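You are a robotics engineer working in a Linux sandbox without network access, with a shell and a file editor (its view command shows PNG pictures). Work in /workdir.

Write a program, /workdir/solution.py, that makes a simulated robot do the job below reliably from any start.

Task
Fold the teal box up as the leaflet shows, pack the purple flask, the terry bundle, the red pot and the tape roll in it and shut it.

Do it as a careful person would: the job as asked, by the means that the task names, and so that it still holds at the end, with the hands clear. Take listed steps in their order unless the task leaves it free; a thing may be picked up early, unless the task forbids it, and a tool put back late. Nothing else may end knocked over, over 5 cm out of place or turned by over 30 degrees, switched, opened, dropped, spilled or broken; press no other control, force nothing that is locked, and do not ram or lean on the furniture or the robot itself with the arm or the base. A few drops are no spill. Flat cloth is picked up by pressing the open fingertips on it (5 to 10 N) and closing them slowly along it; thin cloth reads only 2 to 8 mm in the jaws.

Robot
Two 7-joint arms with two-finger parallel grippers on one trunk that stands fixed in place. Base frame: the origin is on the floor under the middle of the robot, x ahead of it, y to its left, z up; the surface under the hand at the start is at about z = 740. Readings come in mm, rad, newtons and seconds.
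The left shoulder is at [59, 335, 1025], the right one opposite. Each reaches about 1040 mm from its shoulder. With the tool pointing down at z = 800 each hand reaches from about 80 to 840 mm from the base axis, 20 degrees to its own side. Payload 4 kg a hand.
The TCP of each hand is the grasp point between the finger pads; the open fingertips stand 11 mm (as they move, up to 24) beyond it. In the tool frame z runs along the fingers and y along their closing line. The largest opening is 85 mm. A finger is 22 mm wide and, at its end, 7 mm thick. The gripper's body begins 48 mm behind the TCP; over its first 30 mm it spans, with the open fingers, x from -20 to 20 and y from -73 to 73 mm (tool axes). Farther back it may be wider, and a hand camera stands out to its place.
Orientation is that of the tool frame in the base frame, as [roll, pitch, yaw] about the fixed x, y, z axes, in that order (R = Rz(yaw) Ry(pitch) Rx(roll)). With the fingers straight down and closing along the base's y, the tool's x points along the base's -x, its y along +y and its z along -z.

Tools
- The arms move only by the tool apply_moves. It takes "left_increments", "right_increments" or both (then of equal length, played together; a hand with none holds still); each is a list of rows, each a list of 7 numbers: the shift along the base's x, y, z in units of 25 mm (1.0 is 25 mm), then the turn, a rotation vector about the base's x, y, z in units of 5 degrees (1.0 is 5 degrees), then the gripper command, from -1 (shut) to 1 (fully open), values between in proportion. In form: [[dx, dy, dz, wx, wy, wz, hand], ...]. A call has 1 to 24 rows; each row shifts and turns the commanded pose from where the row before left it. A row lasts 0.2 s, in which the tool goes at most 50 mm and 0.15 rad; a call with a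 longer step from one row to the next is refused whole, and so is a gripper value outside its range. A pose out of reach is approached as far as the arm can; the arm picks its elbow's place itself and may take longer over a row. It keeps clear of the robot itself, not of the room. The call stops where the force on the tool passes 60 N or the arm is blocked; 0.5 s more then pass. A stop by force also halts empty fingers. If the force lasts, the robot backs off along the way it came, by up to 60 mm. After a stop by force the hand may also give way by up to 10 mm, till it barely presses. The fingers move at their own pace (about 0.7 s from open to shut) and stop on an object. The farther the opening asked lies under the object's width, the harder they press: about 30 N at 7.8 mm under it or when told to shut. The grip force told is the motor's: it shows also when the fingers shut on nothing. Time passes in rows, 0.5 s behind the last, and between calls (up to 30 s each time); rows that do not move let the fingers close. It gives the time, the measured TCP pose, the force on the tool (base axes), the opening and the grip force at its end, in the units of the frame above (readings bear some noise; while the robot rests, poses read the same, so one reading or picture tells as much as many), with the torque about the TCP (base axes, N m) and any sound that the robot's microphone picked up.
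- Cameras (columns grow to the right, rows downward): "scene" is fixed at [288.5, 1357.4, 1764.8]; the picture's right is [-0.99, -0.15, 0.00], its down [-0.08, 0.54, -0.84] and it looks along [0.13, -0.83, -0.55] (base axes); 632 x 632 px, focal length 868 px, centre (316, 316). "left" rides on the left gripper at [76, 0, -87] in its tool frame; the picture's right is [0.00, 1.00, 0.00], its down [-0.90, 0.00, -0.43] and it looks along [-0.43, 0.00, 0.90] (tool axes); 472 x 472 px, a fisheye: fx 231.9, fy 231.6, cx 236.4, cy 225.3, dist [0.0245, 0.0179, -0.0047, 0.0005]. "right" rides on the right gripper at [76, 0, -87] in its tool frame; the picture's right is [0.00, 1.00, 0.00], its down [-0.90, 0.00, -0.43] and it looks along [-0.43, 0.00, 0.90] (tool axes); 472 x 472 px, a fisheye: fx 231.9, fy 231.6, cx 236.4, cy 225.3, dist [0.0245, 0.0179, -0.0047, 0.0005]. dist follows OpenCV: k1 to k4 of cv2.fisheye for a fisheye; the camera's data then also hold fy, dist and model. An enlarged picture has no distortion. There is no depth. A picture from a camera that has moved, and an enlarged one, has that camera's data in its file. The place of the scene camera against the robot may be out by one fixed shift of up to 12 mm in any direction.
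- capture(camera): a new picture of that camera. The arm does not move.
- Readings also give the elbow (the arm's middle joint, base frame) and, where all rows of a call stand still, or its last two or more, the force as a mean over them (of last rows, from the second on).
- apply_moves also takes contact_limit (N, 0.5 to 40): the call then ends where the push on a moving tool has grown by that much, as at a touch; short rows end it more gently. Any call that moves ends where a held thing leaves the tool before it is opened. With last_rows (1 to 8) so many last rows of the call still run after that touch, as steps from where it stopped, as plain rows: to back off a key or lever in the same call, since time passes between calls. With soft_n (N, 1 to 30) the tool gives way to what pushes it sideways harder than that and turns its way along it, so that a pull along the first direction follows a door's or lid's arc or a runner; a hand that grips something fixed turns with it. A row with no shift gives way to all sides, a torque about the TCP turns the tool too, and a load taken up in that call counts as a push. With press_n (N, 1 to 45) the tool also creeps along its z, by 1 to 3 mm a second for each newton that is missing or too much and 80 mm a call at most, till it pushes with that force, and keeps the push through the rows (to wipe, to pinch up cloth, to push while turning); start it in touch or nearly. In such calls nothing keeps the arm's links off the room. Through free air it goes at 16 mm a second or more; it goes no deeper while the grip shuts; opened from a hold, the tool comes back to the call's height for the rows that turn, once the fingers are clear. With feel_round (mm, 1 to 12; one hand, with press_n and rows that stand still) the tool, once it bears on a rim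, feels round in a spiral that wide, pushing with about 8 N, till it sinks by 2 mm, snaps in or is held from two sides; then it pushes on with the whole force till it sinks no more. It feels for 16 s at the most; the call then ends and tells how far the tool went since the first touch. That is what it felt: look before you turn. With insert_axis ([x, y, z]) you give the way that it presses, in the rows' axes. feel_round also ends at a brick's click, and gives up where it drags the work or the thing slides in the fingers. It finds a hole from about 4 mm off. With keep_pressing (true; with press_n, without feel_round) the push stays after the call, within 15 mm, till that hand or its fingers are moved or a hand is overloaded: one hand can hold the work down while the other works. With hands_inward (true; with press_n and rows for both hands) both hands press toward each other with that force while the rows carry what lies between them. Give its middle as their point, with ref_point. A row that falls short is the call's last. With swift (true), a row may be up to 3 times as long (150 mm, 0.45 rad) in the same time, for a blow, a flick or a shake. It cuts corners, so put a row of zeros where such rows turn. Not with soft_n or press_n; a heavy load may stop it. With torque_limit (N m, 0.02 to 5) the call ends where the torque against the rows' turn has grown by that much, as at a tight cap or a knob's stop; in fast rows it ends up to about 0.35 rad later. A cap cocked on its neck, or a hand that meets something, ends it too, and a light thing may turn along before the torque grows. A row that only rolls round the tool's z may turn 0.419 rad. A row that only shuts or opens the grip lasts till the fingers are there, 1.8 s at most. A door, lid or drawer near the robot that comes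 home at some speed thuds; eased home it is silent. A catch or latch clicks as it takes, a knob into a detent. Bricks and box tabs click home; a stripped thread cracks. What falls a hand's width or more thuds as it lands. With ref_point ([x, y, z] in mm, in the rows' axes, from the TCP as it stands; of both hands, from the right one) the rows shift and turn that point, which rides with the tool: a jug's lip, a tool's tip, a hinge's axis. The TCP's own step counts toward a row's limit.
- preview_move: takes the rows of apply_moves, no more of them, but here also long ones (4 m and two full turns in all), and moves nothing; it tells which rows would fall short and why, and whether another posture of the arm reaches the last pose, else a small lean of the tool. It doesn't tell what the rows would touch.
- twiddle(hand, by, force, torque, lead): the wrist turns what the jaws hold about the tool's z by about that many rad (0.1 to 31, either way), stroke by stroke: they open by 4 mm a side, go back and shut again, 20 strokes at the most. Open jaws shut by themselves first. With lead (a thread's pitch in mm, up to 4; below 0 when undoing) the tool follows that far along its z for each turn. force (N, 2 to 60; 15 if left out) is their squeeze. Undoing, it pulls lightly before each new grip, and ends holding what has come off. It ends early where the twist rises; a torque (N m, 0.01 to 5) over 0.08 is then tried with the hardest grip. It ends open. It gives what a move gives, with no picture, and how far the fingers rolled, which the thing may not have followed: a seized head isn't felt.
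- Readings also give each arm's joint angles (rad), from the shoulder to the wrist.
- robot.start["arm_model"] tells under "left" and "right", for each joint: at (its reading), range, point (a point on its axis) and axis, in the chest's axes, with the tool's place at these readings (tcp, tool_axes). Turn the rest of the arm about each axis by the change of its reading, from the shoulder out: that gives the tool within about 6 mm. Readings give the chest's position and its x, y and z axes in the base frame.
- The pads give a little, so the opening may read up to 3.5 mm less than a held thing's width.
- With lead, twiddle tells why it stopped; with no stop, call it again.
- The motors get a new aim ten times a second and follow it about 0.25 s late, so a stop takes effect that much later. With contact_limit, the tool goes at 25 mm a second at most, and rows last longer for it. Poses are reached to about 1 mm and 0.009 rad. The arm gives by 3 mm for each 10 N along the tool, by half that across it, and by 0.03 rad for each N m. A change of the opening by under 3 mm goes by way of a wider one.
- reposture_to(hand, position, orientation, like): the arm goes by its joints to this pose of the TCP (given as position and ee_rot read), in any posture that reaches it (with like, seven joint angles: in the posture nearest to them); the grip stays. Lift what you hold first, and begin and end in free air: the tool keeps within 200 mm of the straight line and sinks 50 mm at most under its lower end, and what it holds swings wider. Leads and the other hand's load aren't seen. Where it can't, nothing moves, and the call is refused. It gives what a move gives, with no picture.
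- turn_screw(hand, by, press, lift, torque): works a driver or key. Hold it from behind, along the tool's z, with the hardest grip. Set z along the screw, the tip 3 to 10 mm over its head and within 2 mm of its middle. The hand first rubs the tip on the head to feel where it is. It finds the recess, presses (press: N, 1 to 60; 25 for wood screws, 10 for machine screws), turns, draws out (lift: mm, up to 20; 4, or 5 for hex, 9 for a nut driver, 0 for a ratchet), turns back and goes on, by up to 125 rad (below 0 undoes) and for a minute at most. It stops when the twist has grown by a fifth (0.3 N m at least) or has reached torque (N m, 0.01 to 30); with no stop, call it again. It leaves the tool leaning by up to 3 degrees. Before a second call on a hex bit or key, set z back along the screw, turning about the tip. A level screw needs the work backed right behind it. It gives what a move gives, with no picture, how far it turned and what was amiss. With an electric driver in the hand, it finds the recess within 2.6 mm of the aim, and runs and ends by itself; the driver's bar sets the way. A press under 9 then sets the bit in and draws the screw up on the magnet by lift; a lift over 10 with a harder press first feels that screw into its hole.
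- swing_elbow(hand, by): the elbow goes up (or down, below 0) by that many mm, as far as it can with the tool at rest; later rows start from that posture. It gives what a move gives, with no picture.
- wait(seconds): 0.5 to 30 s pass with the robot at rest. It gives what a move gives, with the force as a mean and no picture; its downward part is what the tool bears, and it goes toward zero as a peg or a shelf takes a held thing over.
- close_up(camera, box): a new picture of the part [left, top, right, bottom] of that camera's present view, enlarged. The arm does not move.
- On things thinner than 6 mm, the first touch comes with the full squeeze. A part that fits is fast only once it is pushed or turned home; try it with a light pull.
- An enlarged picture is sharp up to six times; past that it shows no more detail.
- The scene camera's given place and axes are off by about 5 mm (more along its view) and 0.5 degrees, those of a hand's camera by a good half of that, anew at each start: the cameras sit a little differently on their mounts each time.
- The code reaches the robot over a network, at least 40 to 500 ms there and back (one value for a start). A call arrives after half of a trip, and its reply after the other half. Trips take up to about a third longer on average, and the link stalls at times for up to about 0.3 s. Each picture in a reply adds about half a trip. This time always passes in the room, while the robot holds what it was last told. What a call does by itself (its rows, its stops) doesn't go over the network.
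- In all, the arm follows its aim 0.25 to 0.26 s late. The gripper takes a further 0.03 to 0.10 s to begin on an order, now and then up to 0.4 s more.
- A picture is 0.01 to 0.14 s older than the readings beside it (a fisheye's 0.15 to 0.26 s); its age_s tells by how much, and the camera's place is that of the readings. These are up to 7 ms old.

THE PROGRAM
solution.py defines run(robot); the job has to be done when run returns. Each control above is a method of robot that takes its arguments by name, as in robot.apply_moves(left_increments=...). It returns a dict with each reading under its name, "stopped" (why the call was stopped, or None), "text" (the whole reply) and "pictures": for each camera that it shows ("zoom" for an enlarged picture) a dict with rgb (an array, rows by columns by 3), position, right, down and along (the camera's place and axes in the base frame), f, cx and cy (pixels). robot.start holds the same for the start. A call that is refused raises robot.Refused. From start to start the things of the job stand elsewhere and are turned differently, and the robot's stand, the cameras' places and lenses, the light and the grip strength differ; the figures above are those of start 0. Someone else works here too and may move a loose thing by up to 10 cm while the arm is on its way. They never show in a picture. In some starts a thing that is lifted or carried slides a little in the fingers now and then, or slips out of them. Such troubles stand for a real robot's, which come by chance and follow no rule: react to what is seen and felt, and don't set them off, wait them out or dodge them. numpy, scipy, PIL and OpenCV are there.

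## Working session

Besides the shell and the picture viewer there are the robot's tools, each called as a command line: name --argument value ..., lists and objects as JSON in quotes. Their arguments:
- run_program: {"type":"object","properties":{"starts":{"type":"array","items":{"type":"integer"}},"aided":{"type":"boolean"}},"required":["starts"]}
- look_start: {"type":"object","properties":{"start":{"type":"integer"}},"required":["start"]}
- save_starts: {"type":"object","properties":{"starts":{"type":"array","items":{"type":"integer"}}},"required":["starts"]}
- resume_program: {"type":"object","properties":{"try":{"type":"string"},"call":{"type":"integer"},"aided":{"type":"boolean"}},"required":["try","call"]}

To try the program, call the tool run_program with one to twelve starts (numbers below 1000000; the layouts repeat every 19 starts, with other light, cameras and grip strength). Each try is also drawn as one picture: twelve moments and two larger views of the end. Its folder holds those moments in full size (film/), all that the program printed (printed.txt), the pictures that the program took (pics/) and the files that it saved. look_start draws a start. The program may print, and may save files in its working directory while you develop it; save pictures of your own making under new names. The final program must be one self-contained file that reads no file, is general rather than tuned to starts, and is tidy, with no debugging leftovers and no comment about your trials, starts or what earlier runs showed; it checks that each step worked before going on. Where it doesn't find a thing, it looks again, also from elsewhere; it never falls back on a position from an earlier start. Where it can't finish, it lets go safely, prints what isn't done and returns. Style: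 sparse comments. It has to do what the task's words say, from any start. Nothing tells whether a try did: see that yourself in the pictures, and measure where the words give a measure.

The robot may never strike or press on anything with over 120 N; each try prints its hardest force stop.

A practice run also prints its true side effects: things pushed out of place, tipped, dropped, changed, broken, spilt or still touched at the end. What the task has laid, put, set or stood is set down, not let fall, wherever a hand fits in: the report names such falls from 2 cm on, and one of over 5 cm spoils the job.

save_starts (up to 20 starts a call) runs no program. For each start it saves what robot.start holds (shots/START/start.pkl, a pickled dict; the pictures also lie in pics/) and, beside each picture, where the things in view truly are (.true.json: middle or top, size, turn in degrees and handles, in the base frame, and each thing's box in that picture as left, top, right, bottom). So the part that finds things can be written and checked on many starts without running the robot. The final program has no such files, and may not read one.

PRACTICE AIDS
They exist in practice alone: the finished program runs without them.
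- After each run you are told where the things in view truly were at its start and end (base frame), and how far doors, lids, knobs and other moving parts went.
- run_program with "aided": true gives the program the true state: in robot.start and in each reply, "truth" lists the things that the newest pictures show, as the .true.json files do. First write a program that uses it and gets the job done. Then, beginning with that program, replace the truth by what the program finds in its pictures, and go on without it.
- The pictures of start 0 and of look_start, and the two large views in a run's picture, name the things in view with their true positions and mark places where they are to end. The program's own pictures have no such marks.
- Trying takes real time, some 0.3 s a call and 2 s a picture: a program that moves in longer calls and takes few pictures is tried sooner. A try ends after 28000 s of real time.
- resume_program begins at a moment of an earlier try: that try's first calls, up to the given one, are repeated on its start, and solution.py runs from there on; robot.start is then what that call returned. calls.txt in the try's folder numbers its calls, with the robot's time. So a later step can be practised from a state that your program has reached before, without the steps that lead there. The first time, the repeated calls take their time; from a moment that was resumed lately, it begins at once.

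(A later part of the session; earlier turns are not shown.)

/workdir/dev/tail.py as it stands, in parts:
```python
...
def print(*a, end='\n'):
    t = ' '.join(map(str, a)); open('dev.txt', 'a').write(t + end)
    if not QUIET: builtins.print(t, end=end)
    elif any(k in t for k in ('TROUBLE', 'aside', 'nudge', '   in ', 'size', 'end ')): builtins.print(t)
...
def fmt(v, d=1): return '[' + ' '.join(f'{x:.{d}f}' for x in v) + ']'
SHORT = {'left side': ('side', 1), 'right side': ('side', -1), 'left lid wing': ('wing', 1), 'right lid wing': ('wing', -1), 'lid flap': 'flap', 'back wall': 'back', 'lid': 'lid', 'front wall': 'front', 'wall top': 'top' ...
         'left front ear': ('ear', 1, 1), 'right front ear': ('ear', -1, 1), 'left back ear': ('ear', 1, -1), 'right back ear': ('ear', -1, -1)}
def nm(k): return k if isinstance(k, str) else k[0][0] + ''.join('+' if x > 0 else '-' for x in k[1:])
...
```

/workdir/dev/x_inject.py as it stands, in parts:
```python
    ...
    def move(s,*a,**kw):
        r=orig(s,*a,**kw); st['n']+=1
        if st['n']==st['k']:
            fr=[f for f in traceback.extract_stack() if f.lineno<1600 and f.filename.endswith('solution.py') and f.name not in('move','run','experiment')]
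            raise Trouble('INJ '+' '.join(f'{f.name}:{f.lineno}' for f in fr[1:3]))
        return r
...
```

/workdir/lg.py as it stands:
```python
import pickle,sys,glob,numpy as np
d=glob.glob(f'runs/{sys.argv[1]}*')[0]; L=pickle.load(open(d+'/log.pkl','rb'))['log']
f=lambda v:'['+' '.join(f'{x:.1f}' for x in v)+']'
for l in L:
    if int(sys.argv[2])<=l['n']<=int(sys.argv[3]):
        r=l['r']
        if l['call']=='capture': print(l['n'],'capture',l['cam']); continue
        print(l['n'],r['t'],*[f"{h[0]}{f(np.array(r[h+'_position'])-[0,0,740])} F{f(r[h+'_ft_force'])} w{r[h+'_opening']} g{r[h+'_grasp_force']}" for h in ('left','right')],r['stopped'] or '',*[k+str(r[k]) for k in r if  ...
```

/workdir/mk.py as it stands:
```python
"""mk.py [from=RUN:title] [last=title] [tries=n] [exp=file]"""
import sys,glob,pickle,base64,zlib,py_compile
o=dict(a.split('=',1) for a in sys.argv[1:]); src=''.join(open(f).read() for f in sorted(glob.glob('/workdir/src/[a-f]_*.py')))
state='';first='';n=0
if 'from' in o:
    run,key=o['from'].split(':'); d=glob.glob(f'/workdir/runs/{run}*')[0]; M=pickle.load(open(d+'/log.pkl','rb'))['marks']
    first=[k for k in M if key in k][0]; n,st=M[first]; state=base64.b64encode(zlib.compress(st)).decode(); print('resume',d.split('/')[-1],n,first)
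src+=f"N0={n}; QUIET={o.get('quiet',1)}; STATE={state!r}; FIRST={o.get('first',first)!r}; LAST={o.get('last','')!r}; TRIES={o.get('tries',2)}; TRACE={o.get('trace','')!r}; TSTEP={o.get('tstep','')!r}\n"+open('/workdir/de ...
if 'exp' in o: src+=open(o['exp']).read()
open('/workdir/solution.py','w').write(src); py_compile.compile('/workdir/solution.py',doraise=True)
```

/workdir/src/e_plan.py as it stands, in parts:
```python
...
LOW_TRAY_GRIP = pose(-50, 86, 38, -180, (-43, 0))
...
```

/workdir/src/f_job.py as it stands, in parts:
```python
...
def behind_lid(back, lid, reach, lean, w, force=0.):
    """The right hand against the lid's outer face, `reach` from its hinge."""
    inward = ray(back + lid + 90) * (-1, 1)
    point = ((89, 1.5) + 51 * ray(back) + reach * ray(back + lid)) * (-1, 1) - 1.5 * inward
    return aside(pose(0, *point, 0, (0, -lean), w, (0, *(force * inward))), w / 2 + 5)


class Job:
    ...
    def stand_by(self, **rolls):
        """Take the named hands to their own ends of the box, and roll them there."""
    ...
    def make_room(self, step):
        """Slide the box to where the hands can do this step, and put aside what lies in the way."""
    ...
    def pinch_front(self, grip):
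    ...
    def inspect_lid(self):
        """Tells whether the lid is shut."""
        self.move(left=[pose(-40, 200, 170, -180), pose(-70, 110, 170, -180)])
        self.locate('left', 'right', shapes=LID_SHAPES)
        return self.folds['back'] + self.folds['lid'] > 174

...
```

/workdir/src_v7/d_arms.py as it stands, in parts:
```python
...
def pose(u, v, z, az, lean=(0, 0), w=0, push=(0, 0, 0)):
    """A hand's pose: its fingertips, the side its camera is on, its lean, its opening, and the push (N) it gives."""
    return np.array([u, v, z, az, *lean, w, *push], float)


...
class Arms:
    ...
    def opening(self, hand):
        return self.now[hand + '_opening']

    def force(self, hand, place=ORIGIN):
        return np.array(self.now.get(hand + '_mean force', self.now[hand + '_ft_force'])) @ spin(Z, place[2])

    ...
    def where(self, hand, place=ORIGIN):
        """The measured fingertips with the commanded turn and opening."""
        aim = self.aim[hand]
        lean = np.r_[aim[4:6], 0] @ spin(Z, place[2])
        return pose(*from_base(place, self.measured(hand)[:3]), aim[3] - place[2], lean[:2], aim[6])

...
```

run_program --starts '[301,304,307,308,311,315]' --aided true

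```text
start 301: the program ran to its end; ended at 1101 s after 479 calls; force stops 3, the hardest at 69 N; side effects: kit box lid is still touched; picture: runs/071_start301/film.png
truly, at the start (base frame, mm): teal box middle [475.0, -133.0, 741.0], turned 162.0 degrees; purple flask middle [481.0, 163.0, 753.0], turned -53.0 degrees; teal box inside top [475.0, -135.0, 743.0], turned 162.0 degrees; terry bundle middle [360.0, 98.0, 754.0], turned -3.0 degrees; red pot middle [655.0, 31.0, 752.0], turned 46.0 degrees; tape roll middle [574.0, 193.0, 749.0], turned 5.0 degrees; teal box inner wall middle [528.0, 30.0, 741.0], turned to -0.0 degrees (shut 90.0, open 0.0); teal box right side middle [371.0, -100.0, 741.0], turned to 0.0 degrees (shut 90.0, open 0.0); teal box back wall middle [440.0, -243.0, 741.0], turned to -0.0 degrees (shut 90.0, open 0.0); teal box wall top middle [519.0, 3.0, 741.0], turned to -0.0 degrees (shut 90.0, open 0.0); teal box front wall middle [511.0, -24.0, 741.0], turned to -0.0 degrees (shut 90.0, open 0.0); teal box right back ear middle [336.0, -208.0, 741.0], turned to 0.0 degrees (shut 90.0, open 0.0); teal box right front ear middle [406.0, 10.0, 741.0], turned to -0.0 degrees (shut 90.0, open 0.0); teal box left side middle [580.0, -167.0, 741.0], turned to -0.0 degrees (shut 90.0, open 0.0); teal box left back ear middle [544.0, -276.0, 741.0], turned to 0.0 degrees (shut 90.0, open 0.0); teal box left front ear middle [615.0, -58.0, 741.0], turned to -0.0 degrees (shut 90.0, open 0.0)
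truly, at the end (base frame, mm): teal box middle [424.0, -103.0, 741.0], turned 173.0 degrees; purple flask middle [392.0, -75.0, 756.0], turned 83.0 degrees; teal box inside top [424.0, -104.0, 743.0], turned 173.0 degrees; terry bundle middle [455.0, -142.0, 757.0], turned 81.0 degrees; red pot middle [391.0, -154.0, 755.0], turned 91.0 degrees; tape roll middle [456.0, -66.0, 752.0], turned 51.0 degrees; teal box lid middle [415.0, -179.0, 865.0], turned to 49.1 degrees (shut 90.0, open 0.0); teal box left lid wing middle [501.0, -171.0, 860.0], turned to 75.0 degrees (shut 90.0, open 0.0); teal box right lid wing middle [333.0, -150.0, 860.0], turned to 74.8 degrees (shut 90.0, open 0.0); teal box lid flap middle [421.0, -125.0, 947.0], turned to 51.1 degrees (shut 90.0, open 0.0); teal box wall top middle [435.0, -17.0, 793.0], turned to 77.8 degrees (shut 90.0, open 0.0); teal box back wall middle [412.0, -202.0, 765.0], turned to 64.7 degrees (shut 90.0, open 0.0); teal box left back ear middle [469.0, -196.0, 768.0], turned to 88.0 degrees (shut 90.0, open 0.0); teal box right back ear middle [358.0, -182.0, 768.0], turned to 87.9 degrees (shut 90.0, open 0.0); teal box front wall middle [435.0, -14.0, 767.0], turned to 89.6 degrees (shut 90.0, open 0.0); teal box right side middle [340.0, -92.0, 767.0], turned to 88.5 degrees (shut 90.0, open 0.0)
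truly, parts that move: teal box inner wall turns from 90 (shut) to 0 (open) degrees: -0 at the start, -1.6 to 109.6 on the way, 101.2 at the end; teal box right side turns from 90 (shut) to 0 (open) degrees: 0 at the start, 0 to 143 on the way, 88.5 at the end; teal box back wall turns from 90 (shut) to 0 (open) degrees: -0 at the start, -0.4 to 90.5 on the way, 64.7 at the end; teal box wall top turns from 90 (shut) to 0 (open) degrees: -0 at the start, -0.1 to 97.9 on the way, 77.8 at the end; teal box front wall turns from 90 (shut) to 0 (open) degrees: -0 at the start, -0 to 90.6 on the way, 89.6 at the end; teal box right back ear turns from 90 (shut) to 0 (open) degrees: 0 at the start, -19 to 164.7 on the way, 87.9 at the end; teal box right front ear turns from 90 (shut) to 0 (open) degrees: -0 at the start, -19.1 to 165 on the way, 89.9 at the end; teal box left side turns from 90 (shut) to 0 (open) degrees: -0 at the start, -0 to 144.2 on the way, 88.6 at the end
  TROUBLE back ears INJ make_room:997 drag:978 @ 84
  TROUBLE front wall INJ raise_front:1113 @ 175
  TROUBLE flap INJ  @ 304
   in pur[-35 24 16] ter[36 -42 17] red[-26 -55 15] tap[27 41 12]
  TROUBLE shut the lid INJ tuck_flap:1494 @ 407
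  TROUBLE shut the lid the lid catches on the walls @ 423 [1510, 1483]
  TROUBLE shut the lid stopped in row 10 (right hand): the force on the tool passed its limit at 68 N (the readin @ 440 [1510, 1481, 1620]
  TROUBLE shut the lid stopped in row 10 (right hand): the force on the tool passed its limit at 69 N (the readin @ 457 [1510, 1481, 1620]
  TROUBLE shut the lid stopped in row 10 (right hand): the force on the tool passed its limit at 69 N (the readin @ 474 [1510, 1481, 1620]
end 479 1100.6

start 304: the program ran to its end; ended at 1126 s after 529 calls; force stops 0; side effects: none; picture: runs/071_start304/film.png
truly, at the start (base frame, mm): teal box middle [414.0, -186.0, 741.0], turned -176.0 degrees; purple flask middle [436.0, 111.0, 753.0], turned 8.0 degrees; teal box inside top [414.0, -187.0, 743.0], turned -176.0 degrees; terry bundle middle [442.0, 251.0, 754.0], turned 179.0 degrees; red pot middle [566.0, 131.0, 752.0], turned 152.0 degrees; tape roll middle [775.0, 137.0, 749.0], turned 11.0 degrees; teal box front wall middle [405.0, -71.0, 741.0], turned to -0.0 degrees (shut 90.0, open 0.0); teal box left side middle [523.0, -178.0, 741.0], turned to 0.0 degrees (shut 90.0, open 0.0); teal box wall top middle [403.0, -43.0, 741.0], turned to -0.0 degrees (shut 90.0, open 0.0); teal box left front ear middle [515.0, -63.0, 741.0], turned to -0.0 degrees (shut 90.0, open 0.0); teal box right side middle [305.0, -194.0, 741.0], turned to -0.0 degrees (shut 90.0, open 0.0); teal box inner wall middle [401.0, -14.0, 741.0], turned to -0.0 degrees (shut 90.0, open 0.0); teal box back wall middle [423.0, -300.0, 741.0], turned to -0.0 degrees (shut 90.0, open 0.0); teal box right front ear middle [296.0, -79.0, 741.0], turned to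 -0.0 degrees (shut 90.0, open 0.0); teal box left back ear middle [532.0, -291.0, 741.0], turned to 0.0 degrees (shut 90.0, open 0.0); teal box right back ear middle [313.0, -308.0, 741.0], turned to 0.0 degrees (shut 90.0, open 0.0)
truly, at the end (base frame, mm): teal box wall top middle [436.0, -39.0, 793.0], turned to 89.7 degrees (shut 90.0, open 0.0); teal box front wall middle [436.0, -36.0, 767.0], turned to 89.5 degrees (shut 90.0, open 0.0); teal box inner wall middle [435.0, -42.0, 767.0], turned to 90.8 degrees (shut 90.0, open 0.0); teal box lid flap middle [434.0, -47.0, 768.0], turned to 84.7 degrees (shut 90.0, open 0.0); teal box lid middle [422.0, -131.0, 791.0], turned to 93.7 degrees (shut 90.0, open 0.0); teal box right lid wing middle [343.0, -117.0, 771.0], turned to 88.1 degrees (shut 90.0, open 0.0); teal box right side middle [340.0, -112.0, 767.0], turned to 90.7 degrees (shut 90.0, open 0.0); teal box left lid wing middle [502.0, -140.0, 771.0], turned to 88.1 degrees (shut 90.0, open 0.0); teal box left side middle [506.0, -137.0, 767.0], turned to 90.6 degrees (shut 90.0, open 0.0); teal box back wall middle [410.0, -213.0, 767.0], turned to 87.6 degrees (shut 90.0, open 0.0); leaflet middle [770.0, -169.0, 873.0], turned -102.0 degrees
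truly, parts that move: teal box front wall turns from 90 (shut) to 0 (open) degrees: -0 at the start, -0 to 90.7 on the way, 89.5 at the end; teal box left side turns from 90 (shut) to 0 (open) degrees: 0 at the start, 0 to 144.4 on the way, 90.6 at the end; teal box wall top turns from 90 (shut) to 0 (open) degrees: -0 at the start, -1.2 to 97.7 on the way, 89.7 at the end; teal box left front ear turns from 90 (shut) to 0 (open) degrees: -0 at the start, -22.8 to 164.5 on the way, 89.6 at the end; teal box right side turns from 90 (shut) to 0 (open) degrees: -0 at the start, -0 to 146.6 on the way, 90.7 at the end; teal box inner wall turns from 90 (shut) to 0 (open) degrees: -0 at the start, -0.9 to 109.8 on the way, 90.8 at the end; teal box back wall turns from 90 (shut) to 0 (open) degrees: -0 at the start, -0.1 to 90.5 on the way, 87.6 at the end; teal box right front ear turns from 90 (shut) to 0 (open) degrees: -0 at the start, -27.9 to 162.9 on the way, 89.6 at the end
  TROUBLE near side INJ <genexpr>:1056 lift_edge:1017 @ 22
  TROUBLE back ears INJ  @ 91
  TROUBLE front wall INJ raise_front:1105 lift_edge:1020 @ 177
  TROUBLE raise the back wall INJ near_lid:1220 @ 242
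  TROUBLE near wing INJ inspect_open_lid:1214 @ 284
  TROUBLE far wing INJ take_tray:1206 make_room:997 @ 313
  TROUBLE flap INJ  @ 352
  TROUBLE pack the tape roll the tape roll is not between the fingers @ 431 [1469, 1445, 1386]
   size tap [390 318 9] tilt 0 est pitch 0 err [-2 0 2]  gap 12
   in pur[-40 23 16] ter[33 -36 17] red[-25 -58 15] tap[25 41 12]
  TROUBLE shut the lid INJ tuck_flap:1494 @ 493
end 529 1125.1

start 307: the program ran to its end; ended at 1160 s after 529 calls; force stops 0; side effects: none; picture: runs/071_start307/film.png
truly, at the start (base frame, mm): teal box middle [550.0, -269.0, 741.0], turned 138.0 degrees; purple flask middle [682.0, 113.0, 753.0], turned 28.0 degrees; teal box inside top [549.0, -270.0, 743.0], turned 138.0 degrees; terry bundle middle [544.0, 75.0, 754.0], turned 12.0 degrees; red pot middle [562.0, -18.0, 752.0], turned 38.0 degrees; tape roll middle [432.0, 130.0, 749.0], turned -147.0 degrees; teal box right side middle [468.0, -196.0, 741.0], turned to 0.0 degrees (shut 90.0, open 0.0); teal box right back ear middle [392.0, -280.0, 741.0], turned to 0.0 degrees (shut 90.0, open 0.0); teal box back wall middle [473.0, -354.0, 741.0], turned to -0.0 degrees (shut 90.0, open 0.0); teal box right front ear middle [545.0, -110.0, 741.0], turned to -0.0 degrees (shut 90.0, open 0.0); teal box front wall middle [627.0, -184.0, 741.0], turned to -0.0 degrees (shut 90.0, open 0.0); teal box left side middle [631.0, -343.0, 741.0], turned to -0.0 degrees (shut 90.0, open 0.0); teal box left back ear middle [554.0, -427.0, 741.0], turned to 0.0 degrees (shut 90.0, open 0.0); teal box wall top middle [646.0, -162.0, 741.0], turned to -0.0 degrees (shut 90.0, open 0.0); teal box right lid wing middle [323.0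, -371.0, 741.0], turned to 0.0 degrees (shut 90.0, open 0.0); teal box lid middle [399.0, -436.0, 741.0], turned to -0.0 degrees (shut 90.0, open 0.0)
truly, at the end (base frame, mm): teal box wall top middle [494.0, 15.0, 792.0], turned to 92.0 degrees (shut 90.0, open 0.0); teal box front wall middle [495.0, 18.0, 767.0], turned to 89.5 degrees (shut 90.0, open 0.0); teal box lid flap middle [494.0, 8.0, 768.0], turned to 85.7 degrees (shut 90.0, open 0.0); teal box inner wall middle [494.0, 12.0, 767.0], turned to 88.5 degrees (shut 90.0, open 0.0); teal box lid middle [488.0, -77.0, 791.0], turned to 92.8 degrees (shut 90.0, open 0.0); teal box right lid wing middle [409.0, -69.0, 771.0], turned to 87.9 degrees (shut 90.0, open 0.0); teal box right side middle [405.0, -65.0, 767.0], turned to 89.4 degrees (shut 90.0, open 0.0); teal box left front ear middle [549.0, 11.0, 767.0], turned to 89.6 degrees (shut 90.0, open 0.0); teal box left lid wing middle [569.0, -79.0, 771.0], turned to 87.9 degrees (shut 90.0, open 0.0); teal box left side middle [573.0, -76.0, 767.0], turned to 89.4 degrees (shut 90.0, open 0.0); teal box back wall middle [483.0, -160.0, 767.0], turned to 88.3 degrees (shut 90.0, open 0.0); leaflet middle [877.0, -351.0, 873.0], turned -96.0 degrees
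truly, parts that move: teal box right side turns from 90 (shut) to 0 (open) degrees: 0 at the start, -0.1 to 146.5 on the way, 89.4 at the end; teal box right back ear turns from 90 (shut) to 0 (open) degrees: 0 at the start, -27.9 to 165.6 on the way, 89.7 at the end; teal box back wall turns from 90 (shut) to 0 (open) degrees: -0 at the start, -0.2 to 90.7 on the way, 88.3 at the end; teal box right front ear turns from 90 (shut) to 0 (open) degrees: -0 at the start, -27.9 to 162.8 on the way, 89.6 at the end; teal box front wall turns from 90 (shut) to 0 (open) degrees: -0 at the start, -0 to 90.5 on the way, 89.5 at the end; teal box left side turns from 90 (shut) to 0 (open) degrees: -0 at the start, -0 to 145.9 on the way, 89.4 at the end; teal box left back ear turns from 90 (shut) to 0 (open) degrees: 0 at the start, -27 to 167.6 on the way, 89.5 at the end; teal box wall top turns from 90 (shut) to 0 (open) degrees: -0 at the start, -0.3 to 97.9 on the way, 92 at the end
   size red [-158 194 12] tilt 0 est pitch 0 err [0 0 2]  gap 12
   aside red pot @ 20
  TROUBLE near side the red pot is not between the fingers @ 24 [1048, 995, 1638]
   size red [-112 238 12] tilt 0 est pitch 0 err [0 0 2]  gap 12
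   aside red pot @ 44
  TROUBLE far side INJ side_stands:1040 @ 119
  TROUBLE back ears INJ fold_ear:1071 @ 136
  TROUBLE front wall INJ review:866 stand_by:943 @ 236
  TROUBLE raise the back wall INJ take_tray:1211 inspect_open_lid:1214 @ 263
  TROUBLE near wing INJ carry_lid:1227 @ 301
  TROUBLE far wing INJ take_tray:1206 make_room:997 @ 337
  TROUBLE flap INJ carry_lid:1227 @ 383
   in pur[-35 23 16] ter[36 -38 17] red[-27 -55 15] tap[27 44 12]
  TROUBLE shut the lid the lid catches on the walls @ 482 [1510, 1483]
end 529 1159.1

start 308: the program ran to its end; ended at 1095 s after 489 calls; force stops 0; side effects: none; picture: runs/071_start308/film.png
truly, at the start (base frame, mm): teal box middle [534.0, -121.0, 741.0], turned 180.0 degrees; purple flask middle [366.0, 135.0, 753.0], turned 46.0 degrees; teal box inside top [534.0, -122.0, 743.0], turned 180.0 degrees; terry bundle middle [474.0, 153.0, 754.0], turned 172.0 degrees; red pot middle [519.0, 247.0, 752.0], turned -52.0 degrees; tape roll middle [415.0, 252.0, 749.0], turned 116.0 degrees; teal box right side middle [425.0, -120.0, 741.0], turned to 0.0 degrees (shut 90.0, open 0.0); teal box right front ear middle [426.0, -5.0, 741.0], turned to -0.0 degrees (shut 90.0, open 0.0); teal box front wall middle [535.0, -6.0, 741.0], turned to -0.0 degrees (shut 90.0, open 0.0); teal box wall top middle [536.0, 23.0, 741.0], turned to -0.0 degrees (shut 90.0, open 0.0); teal box right back ear middle [424.0, -234.0, 741.0], turned to 0.0 degrees (shut 90.0, open 0.0); teal box inner wall middle [536.0, 51.0, 741.0], turned to -0.0 degrees (shut 90.0, open 0.0); teal box back wall middle [534.0, -235.0, 741.0], turned to -0.0 degrees (shut 90.0, open 0.0); teal box left side middle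 [644.0, -122.0, 741.0], turned to 0.0 degrees (shut 90.0, open 0.0); teal box left front ear middle [645.0, -7.0, 741.0], turned to -0.0 degrees (shut 90.0, open 0.0); teal box left back ear middle [643.0, -236.0, 741.0], turned to 0.0 degrees (shut 90.0, open 0.0)
truly, at the end (base frame, mm): teal box wall top middle [400.0, -23.0, 792.0], turned to 92.3 degrees (shut 90.0, open 0.0); teal box front wall middle [400.0, -20.0, 767.0], turned to 89.5 degrees (shut 90.0, open 0.0); teal box inner wall middle [400.0, -27.0, 767.0], turned to 88.2 degrees (shut 90.0, open 0.0); teal box lid flap middle [399.0, -31.0, 767.0], turned to 85.5 degrees (shut 90.0, open 0.0); teal box lid middle [395.0, -115.0, 790.0], turned to 93.0 degrees (shut 90.0, open 0.0); teal box right lid wing middle [315.0, -108.0, 770.0], turned to 87.9 degrees (shut 90.0, open 0.0); teal box right side middle [311.0, -104.0, 767.0], turned to 89.5 degrees (shut 90.0, open 0.0); teal box left lid wing middle [475.0, -117.0, 770.0], turned to 87.9 degrees (shut 90.0, open 0.0); teal box left side middle [479.0, -114.0, 767.0], turned to 89.5 degrees (shut 90.0, open 0.0); teal box back wall middle [390.0, -199.0, 767.0], turned to 88.7 degrees (shut 90.0, open 0.0)
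truly, parts that move: teal box right side turns from 90 (shut) to 0 (open) degrees: 0 at the start, 0 to 145.4 on the way, 89.5 at the end; teal box right front ear turns from 90 (shut) to 0 (open) degrees: -0 at the start, -25.8 to 164.2 on the way, 89.6 at the end; teal box front wall turns from 90 (shut) to 0 (open) degrees: -0 at the start, -0 to 90.6 on the way, 89.5 at the end; teal box wall top turns from 90 (shut) to 0 (open) degrees: -0 at the start, -0.1 to 98.2 on the way, 92.3 at the end; teal box right back ear turns from 90 (shut) to 0 (open) degrees: 0 at the start, -25.8 to 165.4 on the way, 89.8 at the end; teal box inner wall turns from 90 (shut) to 0 (open) degrees: -0 at the start, -1.6 to 109 on the way, 88.2 at the end; teal box back wall turns from 90 (shut) to 0 (open) degrees: -0 at the start, -0.1 to 90.5 on the way, 88.7 at the end; teal box left side turns from 90 (shut) to 0 (open) degrees: 0 at the start, 0 to 142.2 on the way, 89.5 at the end
  TROUBLE far side INJ side_stands:1039 stand_by:939 @ 63
  TROUBLE front ears INJ fold_ear:1070 @ 108
  TROUBLE front wall INJ latch_front:1165 press_tabs:1152 @ 193
  TROUBLE raise the back wall INJ  @ 217
  TROUBLE near wing INJ let_lid_go:1234 @ 258
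  TROUBLE far wing INJ take_tray:1206 make_room:997 @ 284
  TROUBLE flap INJ  @ 334
  TROUBLE pack the tape roll INJ put_in:1445 lift:1388 @ 414
   in pur[-36 24 16] ter[37 -39 17] red[-23 -57 15] tap[27 42 12]
  TROUBLE shut the lid INJ withdraw:928 @ 470
end 489 1093.8

start 311: the program ran to its end; ended at 946 s after 465 calls; force stops 0; side effects: none; picture: runs/071_start311/film.png
truly, at the start (base frame, mm): teal box middle [472.0, -229.0, 741.0], turned 160.0 degrees; purple flask middle [502.0, 189.0, 753.0], turned 49.0 degrees; teal box inside top [472.0, -230.0, 743.0], turned 160.0 degrees; terry bundle middle [319.0, 86.0, 754.0], turned -27.0 degrees; red pot middle [411.0, 35.0, 752.0], turned 147.0 degrees; tape roll middle [407.0, 216.0, 749.0], turned -80.0 degrees; teal box left side middle [575.0, -266.0, 741.0], turned to 0.0 degrees (shut 90.0, open 0.0); teal box front wall middle [512.0, -121.0, 741.0], turned to -0.0 degrees (shut 90.0, open 0.0); teal box back wall middle [433.0, -336.0, 741.0], turned to -0.0 degrees (shut 90.0, open 0.0); teal box right side middle [369.0, -191.0, 741.0], turned to 0.0 degrees (shut 90.0, open 0.0); teal box wall top middle [521.0, -94.0, 741.0], turned to -0.0 degrees (shut 90.0, open 0.0); teal box left front ear middle [615.0, -158.0, 741.0], turned to -0.0 degrees (shut 90.0, open 0.0); leaflet middle [746.0, -288.0, 873.0], turned -95.0 degrees; teal box left back ear middle [536.0, -373.0, 741.0], turned to 0.0 degrees (shut 90.0, open 0.0); teal box inner wall middle [531.0, -67.0, 741.0], turned to 0.0 degrees (shut 90.0, open 0.0); teal box right front ear middle [409.0, -83.0, 741.0], turned to -0.0 degrees (shut 90.0, open 0.0)
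truly, at the end (base frame, mm): teal box wall top middle [402.0, -51.0, 792.0], turned to 90.9 degrees (shut 90.0, open 0.0); teal box front wall middle [403.0, -48.0, 767.0], turned to 89.5 degrees (shut 90.0, open 0.0); teal box inner wall middle [402.0, -54.0, 767.0], turned to 89.6 degrees (shut 90.0, open 0.0); teal box lid flap middle [401.0, -58.0, 767.0], turned to 86.8 degrees (shut 90.0, open 0.0); teal box lid middle [390.0, -141.0, 790.0], turned to 91.9 degrees (shut 90.0, open 0.0); teal box right lid wing middle [311.0, -128.0, 770.0], turned to 87.9 degrees (shut 90.0, open 0.0); teal box right side middle [308.0, -125.0, 767.0], turned to 89.4 degrees (shut 90.0, open 0.0); teal box left lid wing middle [470.0, -149.0, 770.0], turned to 87.9 degrees (shut 90.0, open 0.0); teal box left side middle [475.0, -147.0, 767.0], turned to 89.4 degrees (shut 90.0, open 0.0); teal box back wall middle [380.0, -225.0, 767.0], turned to 89.6 degrees (shut 90.0, open 0.0); leaflet middle [746.0, -288.0, 873.0], turned -95.0 degrees
truly, parts that move: teal box left side turns from 90 (shut) to 0 (open) degrees: 0 at the start, 0 to 143.5 on the way, 89.4 at the end; teal box front wall turns from 90 (shut) to 0 (open) degrees: -0 at the start, -0 to 90.7 on the way, 89.5 at the end; teal box back wall turns from 90 (shut) to 0 (open) degrees: -0 at the start, -0.5 to 90.5 on the way, 89.6 at the end; teal box right side turns from 90 (shut) to 0 (open) degrees: 0 at the start, 0 to 143.1 on the way, 89.4 at the end; teal box wall top turns from 90 (shut) to 0 (open) degrees: -0 at the start, -0.6 to 98 on the way, 90.9 at the end; teal box left front ear turns from 90 (shut) to 0 (open) degrees: -0 at the start, -20.4 to 164 on the way, 89.6 at the end; teal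 box left back ear turns from 90 (shut) to 0 (open) degrees: 0 at the start, -20.4 to 164.2 on the way, 89.8 at the end; teal box inner wall turns from 90 (shut) to 0 (open) degrees: 0 at the start, -1 to 109.9 on the way, 89.6 at the end
  TROUBLE front wall INJ latch_front:1165 press_tabs:1149 @ 168
  TROUBLE near wing INJ pinch_lid:1224 carry_lid:1227 @ 238
  TROUBLE far wing INJ take_tray:1206 make_room:997 @ 279
  TROUBLE flap INJ pinch_lid:1224 carry_lid:1227 @ 314
   in pur[-37 23 16] ter[35 -41 17] red[-23 -56 15] tap[26 41 12]
  TROUBLE shut the lid INJ tuck_flap:1493 @ 429
end 465 945.8

start 315: the program ran to its end; ended at 1037 s after 522 calls; force stops 0; side effects: none; picture: runs/071_start315/film.png
truly, at the start (base frame, mm): teal box middle [541.0, -89.0, 741.0], turned 161.0 degrees; purple flask middle [488.0, 136.0, 753.0], turned 100.0 degrees; teal box inside top [540.0, -90.0, 743.0], turned 161.0 degrees; terry bundle middle [354.0, 205.0, 754.0], turned -90.0 degrees; red pot middle [579.0, 208.0, 752.0], turned -47.0 degrees; tape roll middle [672.0, 198.0, 749.0], turned -126.0 degrees; teal box right side middle [437.0, -53.0, 741.0], turned to 0.0 degrees (shut 90.0, open 0.0); teal box right back ear middle [401.0, -162.0, 741.0], turned to 0.0 degrees (shut 90.0, open 0.0); teal box back wall middle [504.0, -197.0, 741.0], turned to -0.0 degrees (shut 90.0, open 0.0); teal box right front ear middle [474.0, 55.0, 741.0], turned to -0.0 degrees (shut 90.0, open 0.0); teal box front wall middle [578.0, 20.0, 741.0], turned to -0.0 degrees (shut 90.0, open 0.0); teal box inner wall middle [597.0, 74.0, 741.0], turned to -0.0 degrees (shut 90.0, open 0.0); teal box wall top middle [587.0, 47.0, 741.0], turned to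 -0.0 degrees (shut 90.0, open 0.0); teal box right lid wing middle [374.0, -272.0, 741.0], turned to 0.0 degrees (shut 90.0, open 0.0); teal box left side middle [645.0, -124.0, 741.0], turned to 0.0 degrees (shut 90.0, open 0.0); teal box lid middle [469.0, -301.0, 741.0], turned to 0.0 degrees (shut 90.0, open 0.0)
truly, at the end (base frame, mm): teal box inside top [579.0, 28.0, 743.0], turned 175.0 degrees; teal box wall top middle [586.0, 115.0, 793.0], turned to 90.4 degrees (shut 90.0, open 0.0); teal box front wall middle [587.0, 118.0, 767.0], turned to 89.5 degrees (shut 90.0, open 0.0); teal box inner wall middle [586.0, 112.0, 767.0], turned to 90.1 degrees (shut 90.0, open 0.0); teal box lid flap middle [586.0, 107.0, 767.0], turned to 84.9 degrees (shut 90.0, open 0.0); teal box lid middle [579.0, 23.0, 790.0], turned to 93.5 degrees (shut 90.0, open 0.0); teal box right lid wing middle [499.0, 32.0, 770.0], turned to 87.9 degrees (shut 90.0, open 0.0); teal box right side middle [495.0, 36.0, 767.0], turned to 89.5 degrees (shut 90.0, open 0.0); teal box left front ear middle [641.0, 110.0, 767.0], turned to 89.6 degrees (shut 90.0, open 0.0); teal box left lid wing middle [659.0, 19.0, 770.0], turned to 87.9 degrees (shut 90.0, open 0.0); teal box left side middle [663.0, 22.0, 767.0], turned to 89.5 degrees (shut 90.0, open 0.0); teal box back wall middle [572.0, -60.0, 767.0], turned to 88.1 degrees (shut 90.0, open 0.0); leaflet middle [893.0, -73.0, 873.0], turned -93.0 degrees
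truly, parts that move: teal box right side turns from 90 (shut) to 0 (open) degrees: 0 at the start, 0 to 145.7 on the way, 89.5 at the end; teal box right back ear turns from 90 (shut) to 0 (open) degrees: 0 at the start, -26.5 to 164.5 on the way, 89.7 at the end; teal box back wall turns from 90 (shut) to 0 (open) degrees: -0 at the start, -0.2 to 90.5 on the way, 88.1 at the end; teal box right front ear turns from 90 (shut) to 0 (open) degrees: -0 at the start, -26.5 to 166.4 on the way, 89.6 at the end; teal box front wall turns from 90 (shut) to 0 (open) degrees: -0 at the start, -0 to 90.6 on the way, 89.5 at the end; teal box inner wall turns from 90 (shut) to 0 (open) degrees: -0 at the start, -0 to 109.1 on the way, 90.1 at the end; teal box wall top turns from 90 (shut) to 0 (open) degrees: -0 at the start, -0.3 to 98.1 on the way, 90.4 at the end; teal box right lid wing turns from 90 (shut) to 0 (open) degrees: 0 at the start, 0 to 143.2 on the way, 87.9 at the end
  TROUBLE front wall INJ raise_front:1109 @ 141
  TROUBLE far wing INJ take_tray:1206 make_room:997 @ 227
  TROUBLE flap INJ pinch_lid:1223 @ 272
  TROUBLE pack the terry bundle INJ put_in:1445 lift:1384 @ 330
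   size ter [-126 302 14] tilt 0 est pitch 0 err [-0 0 2] yaw 0 gap 12
  TROUBLE pack the tape roll INJ put_in:1451 set_down:1394 @ 395
   in pur[-42 10 16] ter[30 -41 17] red[-28 -62 15]
  TROUBLE pack the tape roll the purple flask is not in its place @ 421 [1466, 1634, 1440]
   size pur [-43 12 16] tilt 0 est pitch 0 err [0 -8 -1] yaw 0 gap 8
   aside purple flask @ 439
   in pur[-38 24 16] ter[30 -42 17] red[-28 -62 15] tap[26 38 12]
  TROUBLE shut the lid INJ tuck_flap:1501 @ 503
end 522 1036.6
```

```bash
cd /workdir && tail -22 runs/071_start307/dev.txt; python3 lg.py 071_start307 474 503 | cut -c1-170; tail -22 runs/071_start301/dev.txt | cut -c1-150;  python3 lg.py 071_start301 398 440 | cut -c1-170
```

```text
   @343 est back=27 est w+=7 lid=-2 w-=83
   drag [12 51 -7] got [13 53 -7] at [477 -108 -12]
   @361 est back=26
   @364 est w+=5
   @375 est w+=84 flap=-10
   @378 est back=24
  TROUBLE flap INJ carry_lid:1227 @ 383
   @394 est back=29 est flap=36 w+=86 lid=-1 flap=53
   @401 est back=28
   @404 est flap=53
   @423 ERR[0.0 2.1 -0.1] tilt0
   @439 ERR[0.1 2.1 -0.2] tilt0
   @455 ERR[-0.0 1.9 -0.1] tilt0
   @471 ERR[0.3 1.5 0.1] tilt0
   in pur[-35 23 16] ter[36 -38 17] red[-27 -55 15] tap[27 44 12]
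   @476 est back=31 est lid=-3
  TROUBLE shut the lid the lid catches on the walls @ 482 [1510, 1483]
   @493 est back=51 est lid=8 back=42 ERR[-0.4 -5.4 -0.3] tilt0
   @504 lid=18
   drag [-3 -10 9] got [-3 -9 9] at [488 -75 -4]
   @529 est back=88 est lid=90 inner=88 w+=88 lid=93 flap=86 w-=88 top=92
end 529 1159.1
474 1021.0 l[431.6 10.5 194.8] F[0.4 0.8 -0.3] w0.0 g21.2 r[477.7 -508.1 263.9] F[-0.5 -0.5 0.3] w0.0 g20.7 
475 capture left
476 capture right
477 1025.4 l[383.1 -0.1 105.4] F[0.2 0.8 0.0] w32.2 g0.0 r[477.6 -508.1 264.0] F[0.1 0.6 0.6] w0.0 g21.0 
478 1029.0 l[428.7 -9.8 53.2] F[-0.5 -0.1 -0.1] w32.2 g0.0 r[477.7 -508.1 263.9] F[-0.5 0.6 0.4] w0.0 g20.6 
479 1031.0 l[428.2 -9.9 54.9] F[0.4 0.1 0.6] w9.7 g26.5 r[477.7 -508.1 263.9] F[-0.1 0.7 0.2] w0.0 g21.1 
480 1035.2 l[428.3 -9.8 54.9] F[-0.1 -0.3 1.4] w9.7 g26.6 r[413.2 -403.4 77.3] F[0.5 0.1 0.5] w0.0 g20.4 
481 1038.9 l[428.3 -9.6 54.9] F[-0.3 -0.4 1.7] w9.7 g26.0 r[459.6 -188.5 215.8] F[0.5 -0.4 0.2] w0.0 g20.1 
482 1042.2 l[428.9 -7.8 54.7] F[1.1 3.0 1.6] w9.7 g26.1 r[459.3 -185.4 81.1] F[-1.6 -8.7 17.2] w82.5 g9.3 
483 1043.7 l[428.2 -7.0 51.9] F[2.2 0.4 -0.3] w44.2 g0.0 r[459.0 -183.8 77.8] F[-0.9 -3.5 9.9] w80.2 g6.0 
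484 1045.4 l[427.5 -4.5 144.7] F[-0.2 0.3 0.8] w44.2 g0.1 r[459.3 -183.1 74.0] F[-0.4 -1.2 0.1] w78.3 g0.0 
485 1046.8 l[427.6 -4.7 144.0] F[0.8 -0.2 0.2] w44.2 g0.1 r[458.6 -182.7 71.5] F[-0.8 -0.5 0.3] w85.2 g0.4 
486 1048.5 l[427.6 -4.6 144.0] F[0.8 -0.5 -0.1] w44.2 g0.0 r[458.4 -183.3 138.9] F[-0.1 -0.5 -0.1] w85.2 g0.5 
487 1049.8 l[427.6 -4.6 144.1] F[0.7 -0.7 -0.7] w44.2 g0.0 r[458.4 -183.2 138.6] F[-0.6 -1.1 -0.3] w85.2 g0.2 
488 1053.6 l[470.0 119.4 184.5] F[1.0 -0.6 0.8] w0.2 g21.3 r[477.2 -508.2 262.7] F[-0.4 0.5 0.8] w0.0 g21.3 
489 1055.5 l[430.1 11.8 192.9] F[0.2 -0.1 -1.1] w0.2 g21.0 r[477.2 -507.9 262.8] F[-1.2 0.4 0.0] w0.0 g21.0 
490 1056.7 l[430.2 11.9 193.4] F[-0.3 -0.1 -0.1] w0.2 g21.2 r[477.2 -508.0 262.9] F[0.7 0.2 0.3] w0.0 g21.1 
491 capture left
492 capture right
493 1059.1 l[430.2 11.9 193.3] F[0.4 0.1 0.3] w0.2 g21.2 r[477.2 -508.0 262.8] F[-0.8 -0.2 0.2] w0.0 g21.1 
494 1064.0 l[472.1 164.1 186.8] F[0.1 0.5 -0.1] w0.2 g21.0 r[490.6 -467.1 264.1] F[-0.3 0.8 -0.3] w0.0 g21.1 
495 1066.6 l[510.2 18.1 127.0] F[0.4 -0.4 -0.7] w31.6 g0.0 r[490.6 -467.6 264.0] F[-0.3 -0.4 -0.2] w0.0 g20.3 
496 1070.2 l[510.4 22.3 55.6] F[0.0 0.3 0.7] w31.6 g0.0 r[490.5 -467.6 264.0] F[-0.6 0.4 0.1] w0.0 g21.1 
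497 1072.3 l[511.3 20.5 55.9] F[1.3 0.2 -0.3] w9.8 g25.7 r[490.5 -467.6 263.9] F[0.1 -0.4 -0.2] w0.0 g20.9 
498 1075.1 l[497.2 10.1 55.9] F[-0.6 0.2 0.4] w9.8 g25.6 r[490.5 -467.6 264.0] F[-0.1 -0.6 0.7] w0.0 g20.5 
499 1076.5 l[499.9 9.7 56.7] F[-0.3 0.0 0.0] w31.8 g0.0 r[490.5 -467.6 264.0] F[-0.4 -0.7 0.5] w0.0 g21.2 
500 1078.2 l[502.6 9.5 156.5] F[-0.1 -0.6 -0.7] w31.8 g0.0 r[490.5 -467.6 263.9] F[-0.3 -0.4 1.0] w0.0 g21.3 
501 1080.5 l[472.8 154.8 186.5] F[-0.1 0.2 -0.2] w0.1 g20.5 r[490.4 -467.4 263.9] F[0.3 0.2 -0.1] w0.0 g21.1 
502 1081.8 l[472.5 154.8 186.1] F[1.1 -0.1 0.3] w0.1 g20.8 r[490.4 -467.5 264.0] F[0.4 0.4 0.2] w0.0 g20.9 
503 capture right
   @262 est w-=83 flap=-8
   @276 top=83
   drag [1 54 -0] got [1 52 -0] at [416 -129 -8]
   @283 est back=29
   @294 est w+=83
   @297 est back=28
  TROUBLE flap INJ  @ 304
   @315 est back=26 est flap=40 w+=85 flap=60
   @322 est back=26
   @325 est flap=62
   in pur[-35 24 16] ter[36 -42 17] red[-26 -55 15] tap[27 41 12]
   @398 est back=26 est lid=0
  TROUBLE shut the lid INJ tuck_flap:1494 @ 407
   @417 est back=50 est lid=38 lid=40 flap=63 w-=85
  TROUBLE shut the lid the lid catches on the walls @ 423 [1510, 1483]
   @434 est back=47 est lid=37 s+=92 flap=51 s-=91 ERR[0.1 -1.8 -0.2] tilt0
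  TROUBLE shut the lid stopped in row 10 (right hand): the force on the tool passed its limit at 68 N (the readin @ 440 [1510, 1481, 1620]
   @451 est back=50 est lid=38 inner=99 s+=89 w-=77 s-=89 top=80
  TROUBLE shut the lid stopped in row 10 (right hand): the force on the tool passed its limit at 69 N (the readin @ 457 [1510, 1481, 1620]
   @468 est back=51 est lid=37
  TROUBLE shut the lid stopped in row 10 (right hand): the force on the tool passed its limit at 69 N (the readin @ 474 [1510, 1481, 1620]
end 479 1100.6
398 capture right
399 912.2 l[315.7 -31.4 105.0] F[0.3 -0.2 -0.1] w32.2 g0.0 r[440.1 -530.6 264.1] F[-0.2 0.1 0.3] w0.1 g19.8 
400 915.9 l[364.1 -37.6 55.1] F[0.1 0.0 -0.1] w32.2 g0.0 r[440.1 -530.6 264.2] F[0.4 1.2 0.2] w0.1 g20.3 
401 917.9 l[363.7 -37.5 56.1] F[0.4 0.0 -0.2] w9.8 g24.7 r[440.1 -530.6 264.1] F[0.4 -0.2 0.0] w0.1 g20.2 
402 921.9 l[363.7 -37.5 56.1] F[-0.4 -0.9 0.9] w9.8 g24.6 r[376.9 -430.5 71.6] F[-1.0 -0.6 0.1] w0.1 g20.2 
403 925.5 l[363.7 -37.4 56.1] F[0.5 0.2 1.7] w9.8 g25.1 r[404.4 -213.2 215.9] F[0.1 -1.0 -0.5] w0.1 g20.6 
404 928.4 l[363.8 -37.1 56.1] F[0.3 1.1 1.4] w9.8 g24.6 r[406.4 -205.7 75.4] F[0.3 -2.4 1.0] w78.8 g0.5 
405 934.7 l[440.9 30.1 95.5] F[0.8 0.5 -0.6] w0.1 g19.9 r[406.2 -205.2 75.4] F[-0.6 0.0 0.4] w78.8 g0.5 
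406 936.7 l[440.6 30.3 95.5] F[0.7 0.2 -0.4] w0.1 g19.8 r[408.3 -197.8 62.0] F[0.2 -0.6 1.7] w79.0 g1.3 
407 940.8 l[429.1 -45.8 82.3] F[0.6 3.1 -0.6] w0.1 g15.1 r[408.0 -198.7 63.2] F[0.3 -1.8 4.6] w79.9 g3.0 
408 942.2 l[429.8 -48.2 153.8] F[-0.7 0.9 -0.2] w0.1 g20.4 r[408.0 -197.9 61.7] F[0.6 -0.2 0.9] w78.9 g0.1 
409 943.8 l[429.8 -48.1 153.1] F[0.3 -0.3 0.7] w0.1 g20.0 r[407.8 -196.4 59.0] F[0.3 -1.3 0.5] w85.4 g0.0 
410 945.2 l[429.7 -48.0 153.3] F[-0.1 0.7 1.0] w0.1 g15.3 r[406.2 -196.1 138.2] F[-0.4 -0.2 0.3] w85.4 g0.1 
411 946.6 l[429.7 -48.0 153.4] F[0.2 0.3 -0.2] w0.1 g14.8 r[406.6 -196.3 138.1] F[1.0 -0.3 0.2] w85.4 g0.1 
412 952.5 l[416.8 99.2 185.0] F[0.8 -0.5 -0.3] w0.1 g19.9 r[440.8 -531.0 264.6] F[0.0 0.1 -0.4] w0.0 g18.6 
413 954.6 l[364.7 -11.7 195.0] F[0.0 0.4 0.7] w0.1 g19.7 r[440.9 -531.0 264.7] F[0.6 -0.2 0.0] w0.0 g18.5 
414 955.9 l[364.2 -11.9 195.3] F[-0.9 -0.1 -0.2] w0.1 g20.0 r[440.8 -531.1 264.6] F[0.2 -0.2 -0.2] w0.0 g18.8 
415 capture left
416 capture right
417 958.5 l[364.2 -11.8 195.3] F[-0.4 0.1 0.1] w0.1 g19.5 r[440.8 -531.1 264.6] F[0.5 -0.3 0.4] w0.0 g18.2 
418 963.1 l[317.3 -26.3 105.5] F[-0.5 -0.2 0.4] w31.6 g0.2 r[440.8 -531.0 264.6] F[0.2 -0.2 -0.5] w0.0 g18.2 
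419 966.9 l[364.9 -32.1 53.6] F[0.6 0.1 -0.1] w31.6 g0.1 r[440.8 -531.0 264.7] F[0.3 0.6 0.1] w0.0 g18.6 
420 969.0 l[363.7 -32.1 54.5] F[0.2 -0.2 0.6] w9.6 g24.8 r[440.8 -531.0 264.6] F[-0.1 0.1 0.3] w0.0 g18.6 
421 972.9 l[363.8 -32.2 54.4] F[0.4 -0.5 -0.4] w9.6 g24.8 r[380.5 -419.8 92.9] F[0.5 0.8 -1.0] w0.0 g17.8 
422 976.5 l[363.8 -32.3 54.2] F[0.1 0.8 0.4] w9.6 g24.8 r[407.4 -210.2 218.5] F[0.7 0.1 0.3] w0.0 g18.4 
423 979.4 l[363.5 -29.7 53.9] F[-0.9 3.7 -1.3] w9.6 g24.9 r[408.5 -205.6 92.1] F[-1.2 -11.9 43.1] w85.8 g17.5 
424 981.0 l[364.2 -29.0 51.8] F[3.2 -0.6 0.0] w44.3 g0.0 r[408.6 -202.8 85.8] F[-0.8 -6.1 26.1] w84.5 g17.0 
425 982.7 l[360.9 -27.8 145.1] F[-2.5 3.8 -0.9] w44.3 g0.0 r[408.9 -202.4 80.5] F[1.0 -1.5 12.6] w80.5 g7.6 
426 984.2 l[362.5 -29.2 145.4] F[-0.3 0.3 0.2] w44.3 g0.0 r[409.1 -201.7 79.0] F[-0.1 -1.3 -0.2] w85.1 g0.0 
427 985.4 l[362.5 -29.2 145.3] F[0.2 0.4 -0.5] w45.1 g0.0 r[408.5 -203.0 139.3] F[0.5 1.0 0.3] w85.1 g0.1 
428 986.8 l[362.5 -29.2 145.3] F[-0.4 -0.2 0.6] w45.1 g0.1 r[408.6 -203.0 138.9] F[-0.1 -0.1 -0.6] w85.1 g0.0 
429 990.2 l[419.3 102.7 185.3] F[0.6 -0.1 -0.8] w0.1 g20.1 r[439.3 -526.3 263.1] F[0.4 -0.8 0.0] w0.0 g19.5 
430 992.3 l[364.1 -7.7 194.3] F[1.5 -0.7 0.0] w0.1 g19.3 r[439.2 -526.0 263.2] F[-0.1 -0.9 -0.2] w0.0 g19.2 
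431 993.6 l[364.0 -7.6 194.5] F[-0.2 0.2 -0.5] w0.1 g20.3 r[439.2 -526.0 263.2] F[0.8 1.0 0.2] w0.0 g19.5 
432 capture left
433 capture right
434 996.2 l[364.0 -7.6 194.5] F[0.0 0.7 0.2] w0.1 g20.1 r[439.2 -526.0 263.2] F[-0.4 0.2 -0.2] w0.0 g19.5 
435 1001.0 l[320.3 -20.3 105.9] F[0.1 -0.4 0.0] w31.9 g0.1 r[439.1 -526.0 263.2] F[-0.1 -0.2 -0.2] w0.0 g18.8 
436 1004.7 l[367.3 -26.7 56.4] F[0.6 0.3 0.2] w31.9 g0.1 r[439.2 -526.0 263.2] F[-0.4 -0.4 -0.2] w0.0 g19.5 
437 1006.8 l[367.4 -26.7 56.2] F[0.9 0.3 0.8] w9.4 g24.3 r[439.2 -526.0 263.2] F[0.5 -0.1 0.2] w0.0 g19.6 
438 1010.4 l[367.4 -26.8 56.3] F[0.4 -0.6 0.1] w9.4 g24.4 r[378.5 -414.4 91.3] F[-0.7 -0.6 0.7] w0.0 g19.5 
439 1014.0 l[367.4 -26.7 56.2] F[-0.6 1.4 -0.3] w9.4 g25.5 r[407.8 -204.4 216.1] F[0.1 -0.8 -0.2] w0.0 g19.6 
440 1016.7 l[369.5 -21.2 56.1] F[-0.3 2.8 1.9] w9.4 g24.5 r[410.3 -209.0 98.8] F[-0.9 -2.0 1.6] w85.5 g0.1 stopped in row 10 (right hand): the force on the tool passed it
```

```bash
cd /workdir && cat > dev/x_swing.py <<'EOF'
def show(job,tag,cams=('scene','left','right')):
    job.robot.new={}
    for c in cams: job.robot.capture(camera=c)
    T=job.robot.new
    builtins.print(tag,job.robot.n,' '.join(f"{nm(SHORT[n])}={T[n]['now']:.0f}" for n in ('back wall','lid','right lid wing','left lid wing','right side','left side','right back ear','left back ear') if n in T),'R',fmt(job.arms.where('right',job.place)[:3],0),'F',fmt(job.arms.force('right',job.place),0),job.arms.opening('right'), 'tilt',T.get('teal box',{}).get('tilt'))
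def experiment(job):
    self=job
    self.stand_by(left=-180, right=0); self.inspect_lid(); self.make_room('lid'); self.pinch_front(LOW_TRAY_GRIP)
    under = np.clip(self.folds['back'] + self.folds['lid'] - 8, 8, 24)
    self.move(right=[pose(0, -350, 240, 0, (0, -45))] + [behind_lid(under, 0, r, 55, 0) for r in (215, 150)])
    self.move(right=[behind_lid(a, np.interp(a, (50, 90), (0, 10)), 150, np.interp(a, (30, 90), (55, 40)), 0)
                         for a in range(25, 91, 5)])
    show(job,'up')
    way = [behind_lid(90, a, np.interp(a, (10, 40), (150, 70)), 45, np.interp(a, (10, 40), (0, 78)), 2)
               for a in range(15, 46, 5)]
    for a,p in zip([*range(15,46,5),45,52],way + [behind_lid(90, 45, 70, 48, 78, 3), behind_lid(90, 52, 70, 44, 78, 3)]):
        self.move(right=p); show(job,a)
EOF
python3 mk.py from='071_start307:shut the lid' exp=dev/x_swing.py; sed -n 1,75p src/a_geo.py
```

```text
resume 071_start307 471 shut the lid
"""Fold the teal mailer box, pack four things in it and shut it.

Lengths are in mm and angles in degrees. The box frame has u across the blank
(away from the robot), v toward the front wall and z up from the table.
"""
import re
from collections import namedtuple
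from contextlib import suppress
from itertools import product

import cv2
import numpy as np
from scipy.optimize import least_squares
from scipy.spatial.transform import Rotation

TABLE = 740.
Z = np.array([0., 0., 1.])
HANDS = ('left', 'right')


class Trouble(Exception):
    """A step did not go as it should."""


def ray(angle):
    return np.array([np.cos(np.radians(angle)), np.sin(np.radians(angle))])


def spin(axis, angle):
    return cv2.Rodrigues(np.asarray(axis, float) * np.radians(angle))[0]


def to_base(place, points):
    """Points of a frame lying on the table at (x, y, yaw), in the base frame."""
    return np.asarray(points, float) @ spin(Z, place[2]).T + [place[0], place[1], TABLE]


def from_base(place, points):
    return (np.asarray(points, float) - [place[0], place[1], TABLE]) @ spin(Z, place[2])


def along(corners, step):
    """Points round a closed outline, at most `step` apart."""
    corners = np.array(corners, float)
    return np.vstack([np.linspace(a, b, int(np.linalg.norm(b - a) // step) + 1, endpoint=False)
                      for a, b in zip(corners, np.roll(corners, -1, 0))])


def tip_length(w):
    """How far the fingertips stand beyond the TCP at this opening."""
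    return np.sqrt(57.5 ** 2 - (w / 2 - 5.7) ** 2) - 33


def blank_panels():
    """name: (parent, point on the hinge, direction away from it, outline), as the blank lies flat."""
    def both(half):
        return half + [(-u, v) for u, v in half[::-1]]

    panels = {
        'base': (None, (0, 0), (0, 1), both([(84, -89), (84, 89)])),
        'front': ('base', (0, 89), (0, 1), both([(84, 89), (84, 140.3)])),
        'top': ('front', (0, 140.3), (0, 1), both([(80.5, 140.3), (80.5, 147)])),
        'inner': ('top', (0, 147), (0, 1), both([(80.5, 147), (78, 195), (62, 195), (60, 198), (32, 198), (30, 195)])),
        'back': ('base', (0, -89), (0, -1), both([(84, -140), (84, -89)])),
        'lid': ('back', (0, -140), (0, -1), both([(79.5, -308), (79.5, -140)])),
        'flap': ('lid', (0, -308), (0, -1), both([(63, -351), (75, -308)])),
    }
    wing = [(79.5, -146.5), (86.5, -147.5), (96.5, -154.5), (109.5, -171.5), (122, -192), (122, -285), (79.5, -302)]
    ear = [(86.5, 86), (133.2, 86), (133.2, 126), (123, 145), (86.5, 145)]
    for su in (-1, 1):
        side = [(84, -86), (135, -86), (135, 86), (84, 86)]
        panels['side', su] = ('base', (84 * su, 0), (su, 0), np.multiply(side, (su, 1)))
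        panels['wing', su] = ('lid', (79.5 * su, 0), (su, 0), np.multiply(wing, (su, 1)))
        for sv in (-1, 1):
            panels['ear', su, sv] = (('side', su), (0, 86 * sv), (0, sv), np.multiply(ear, (su, sv)))
```

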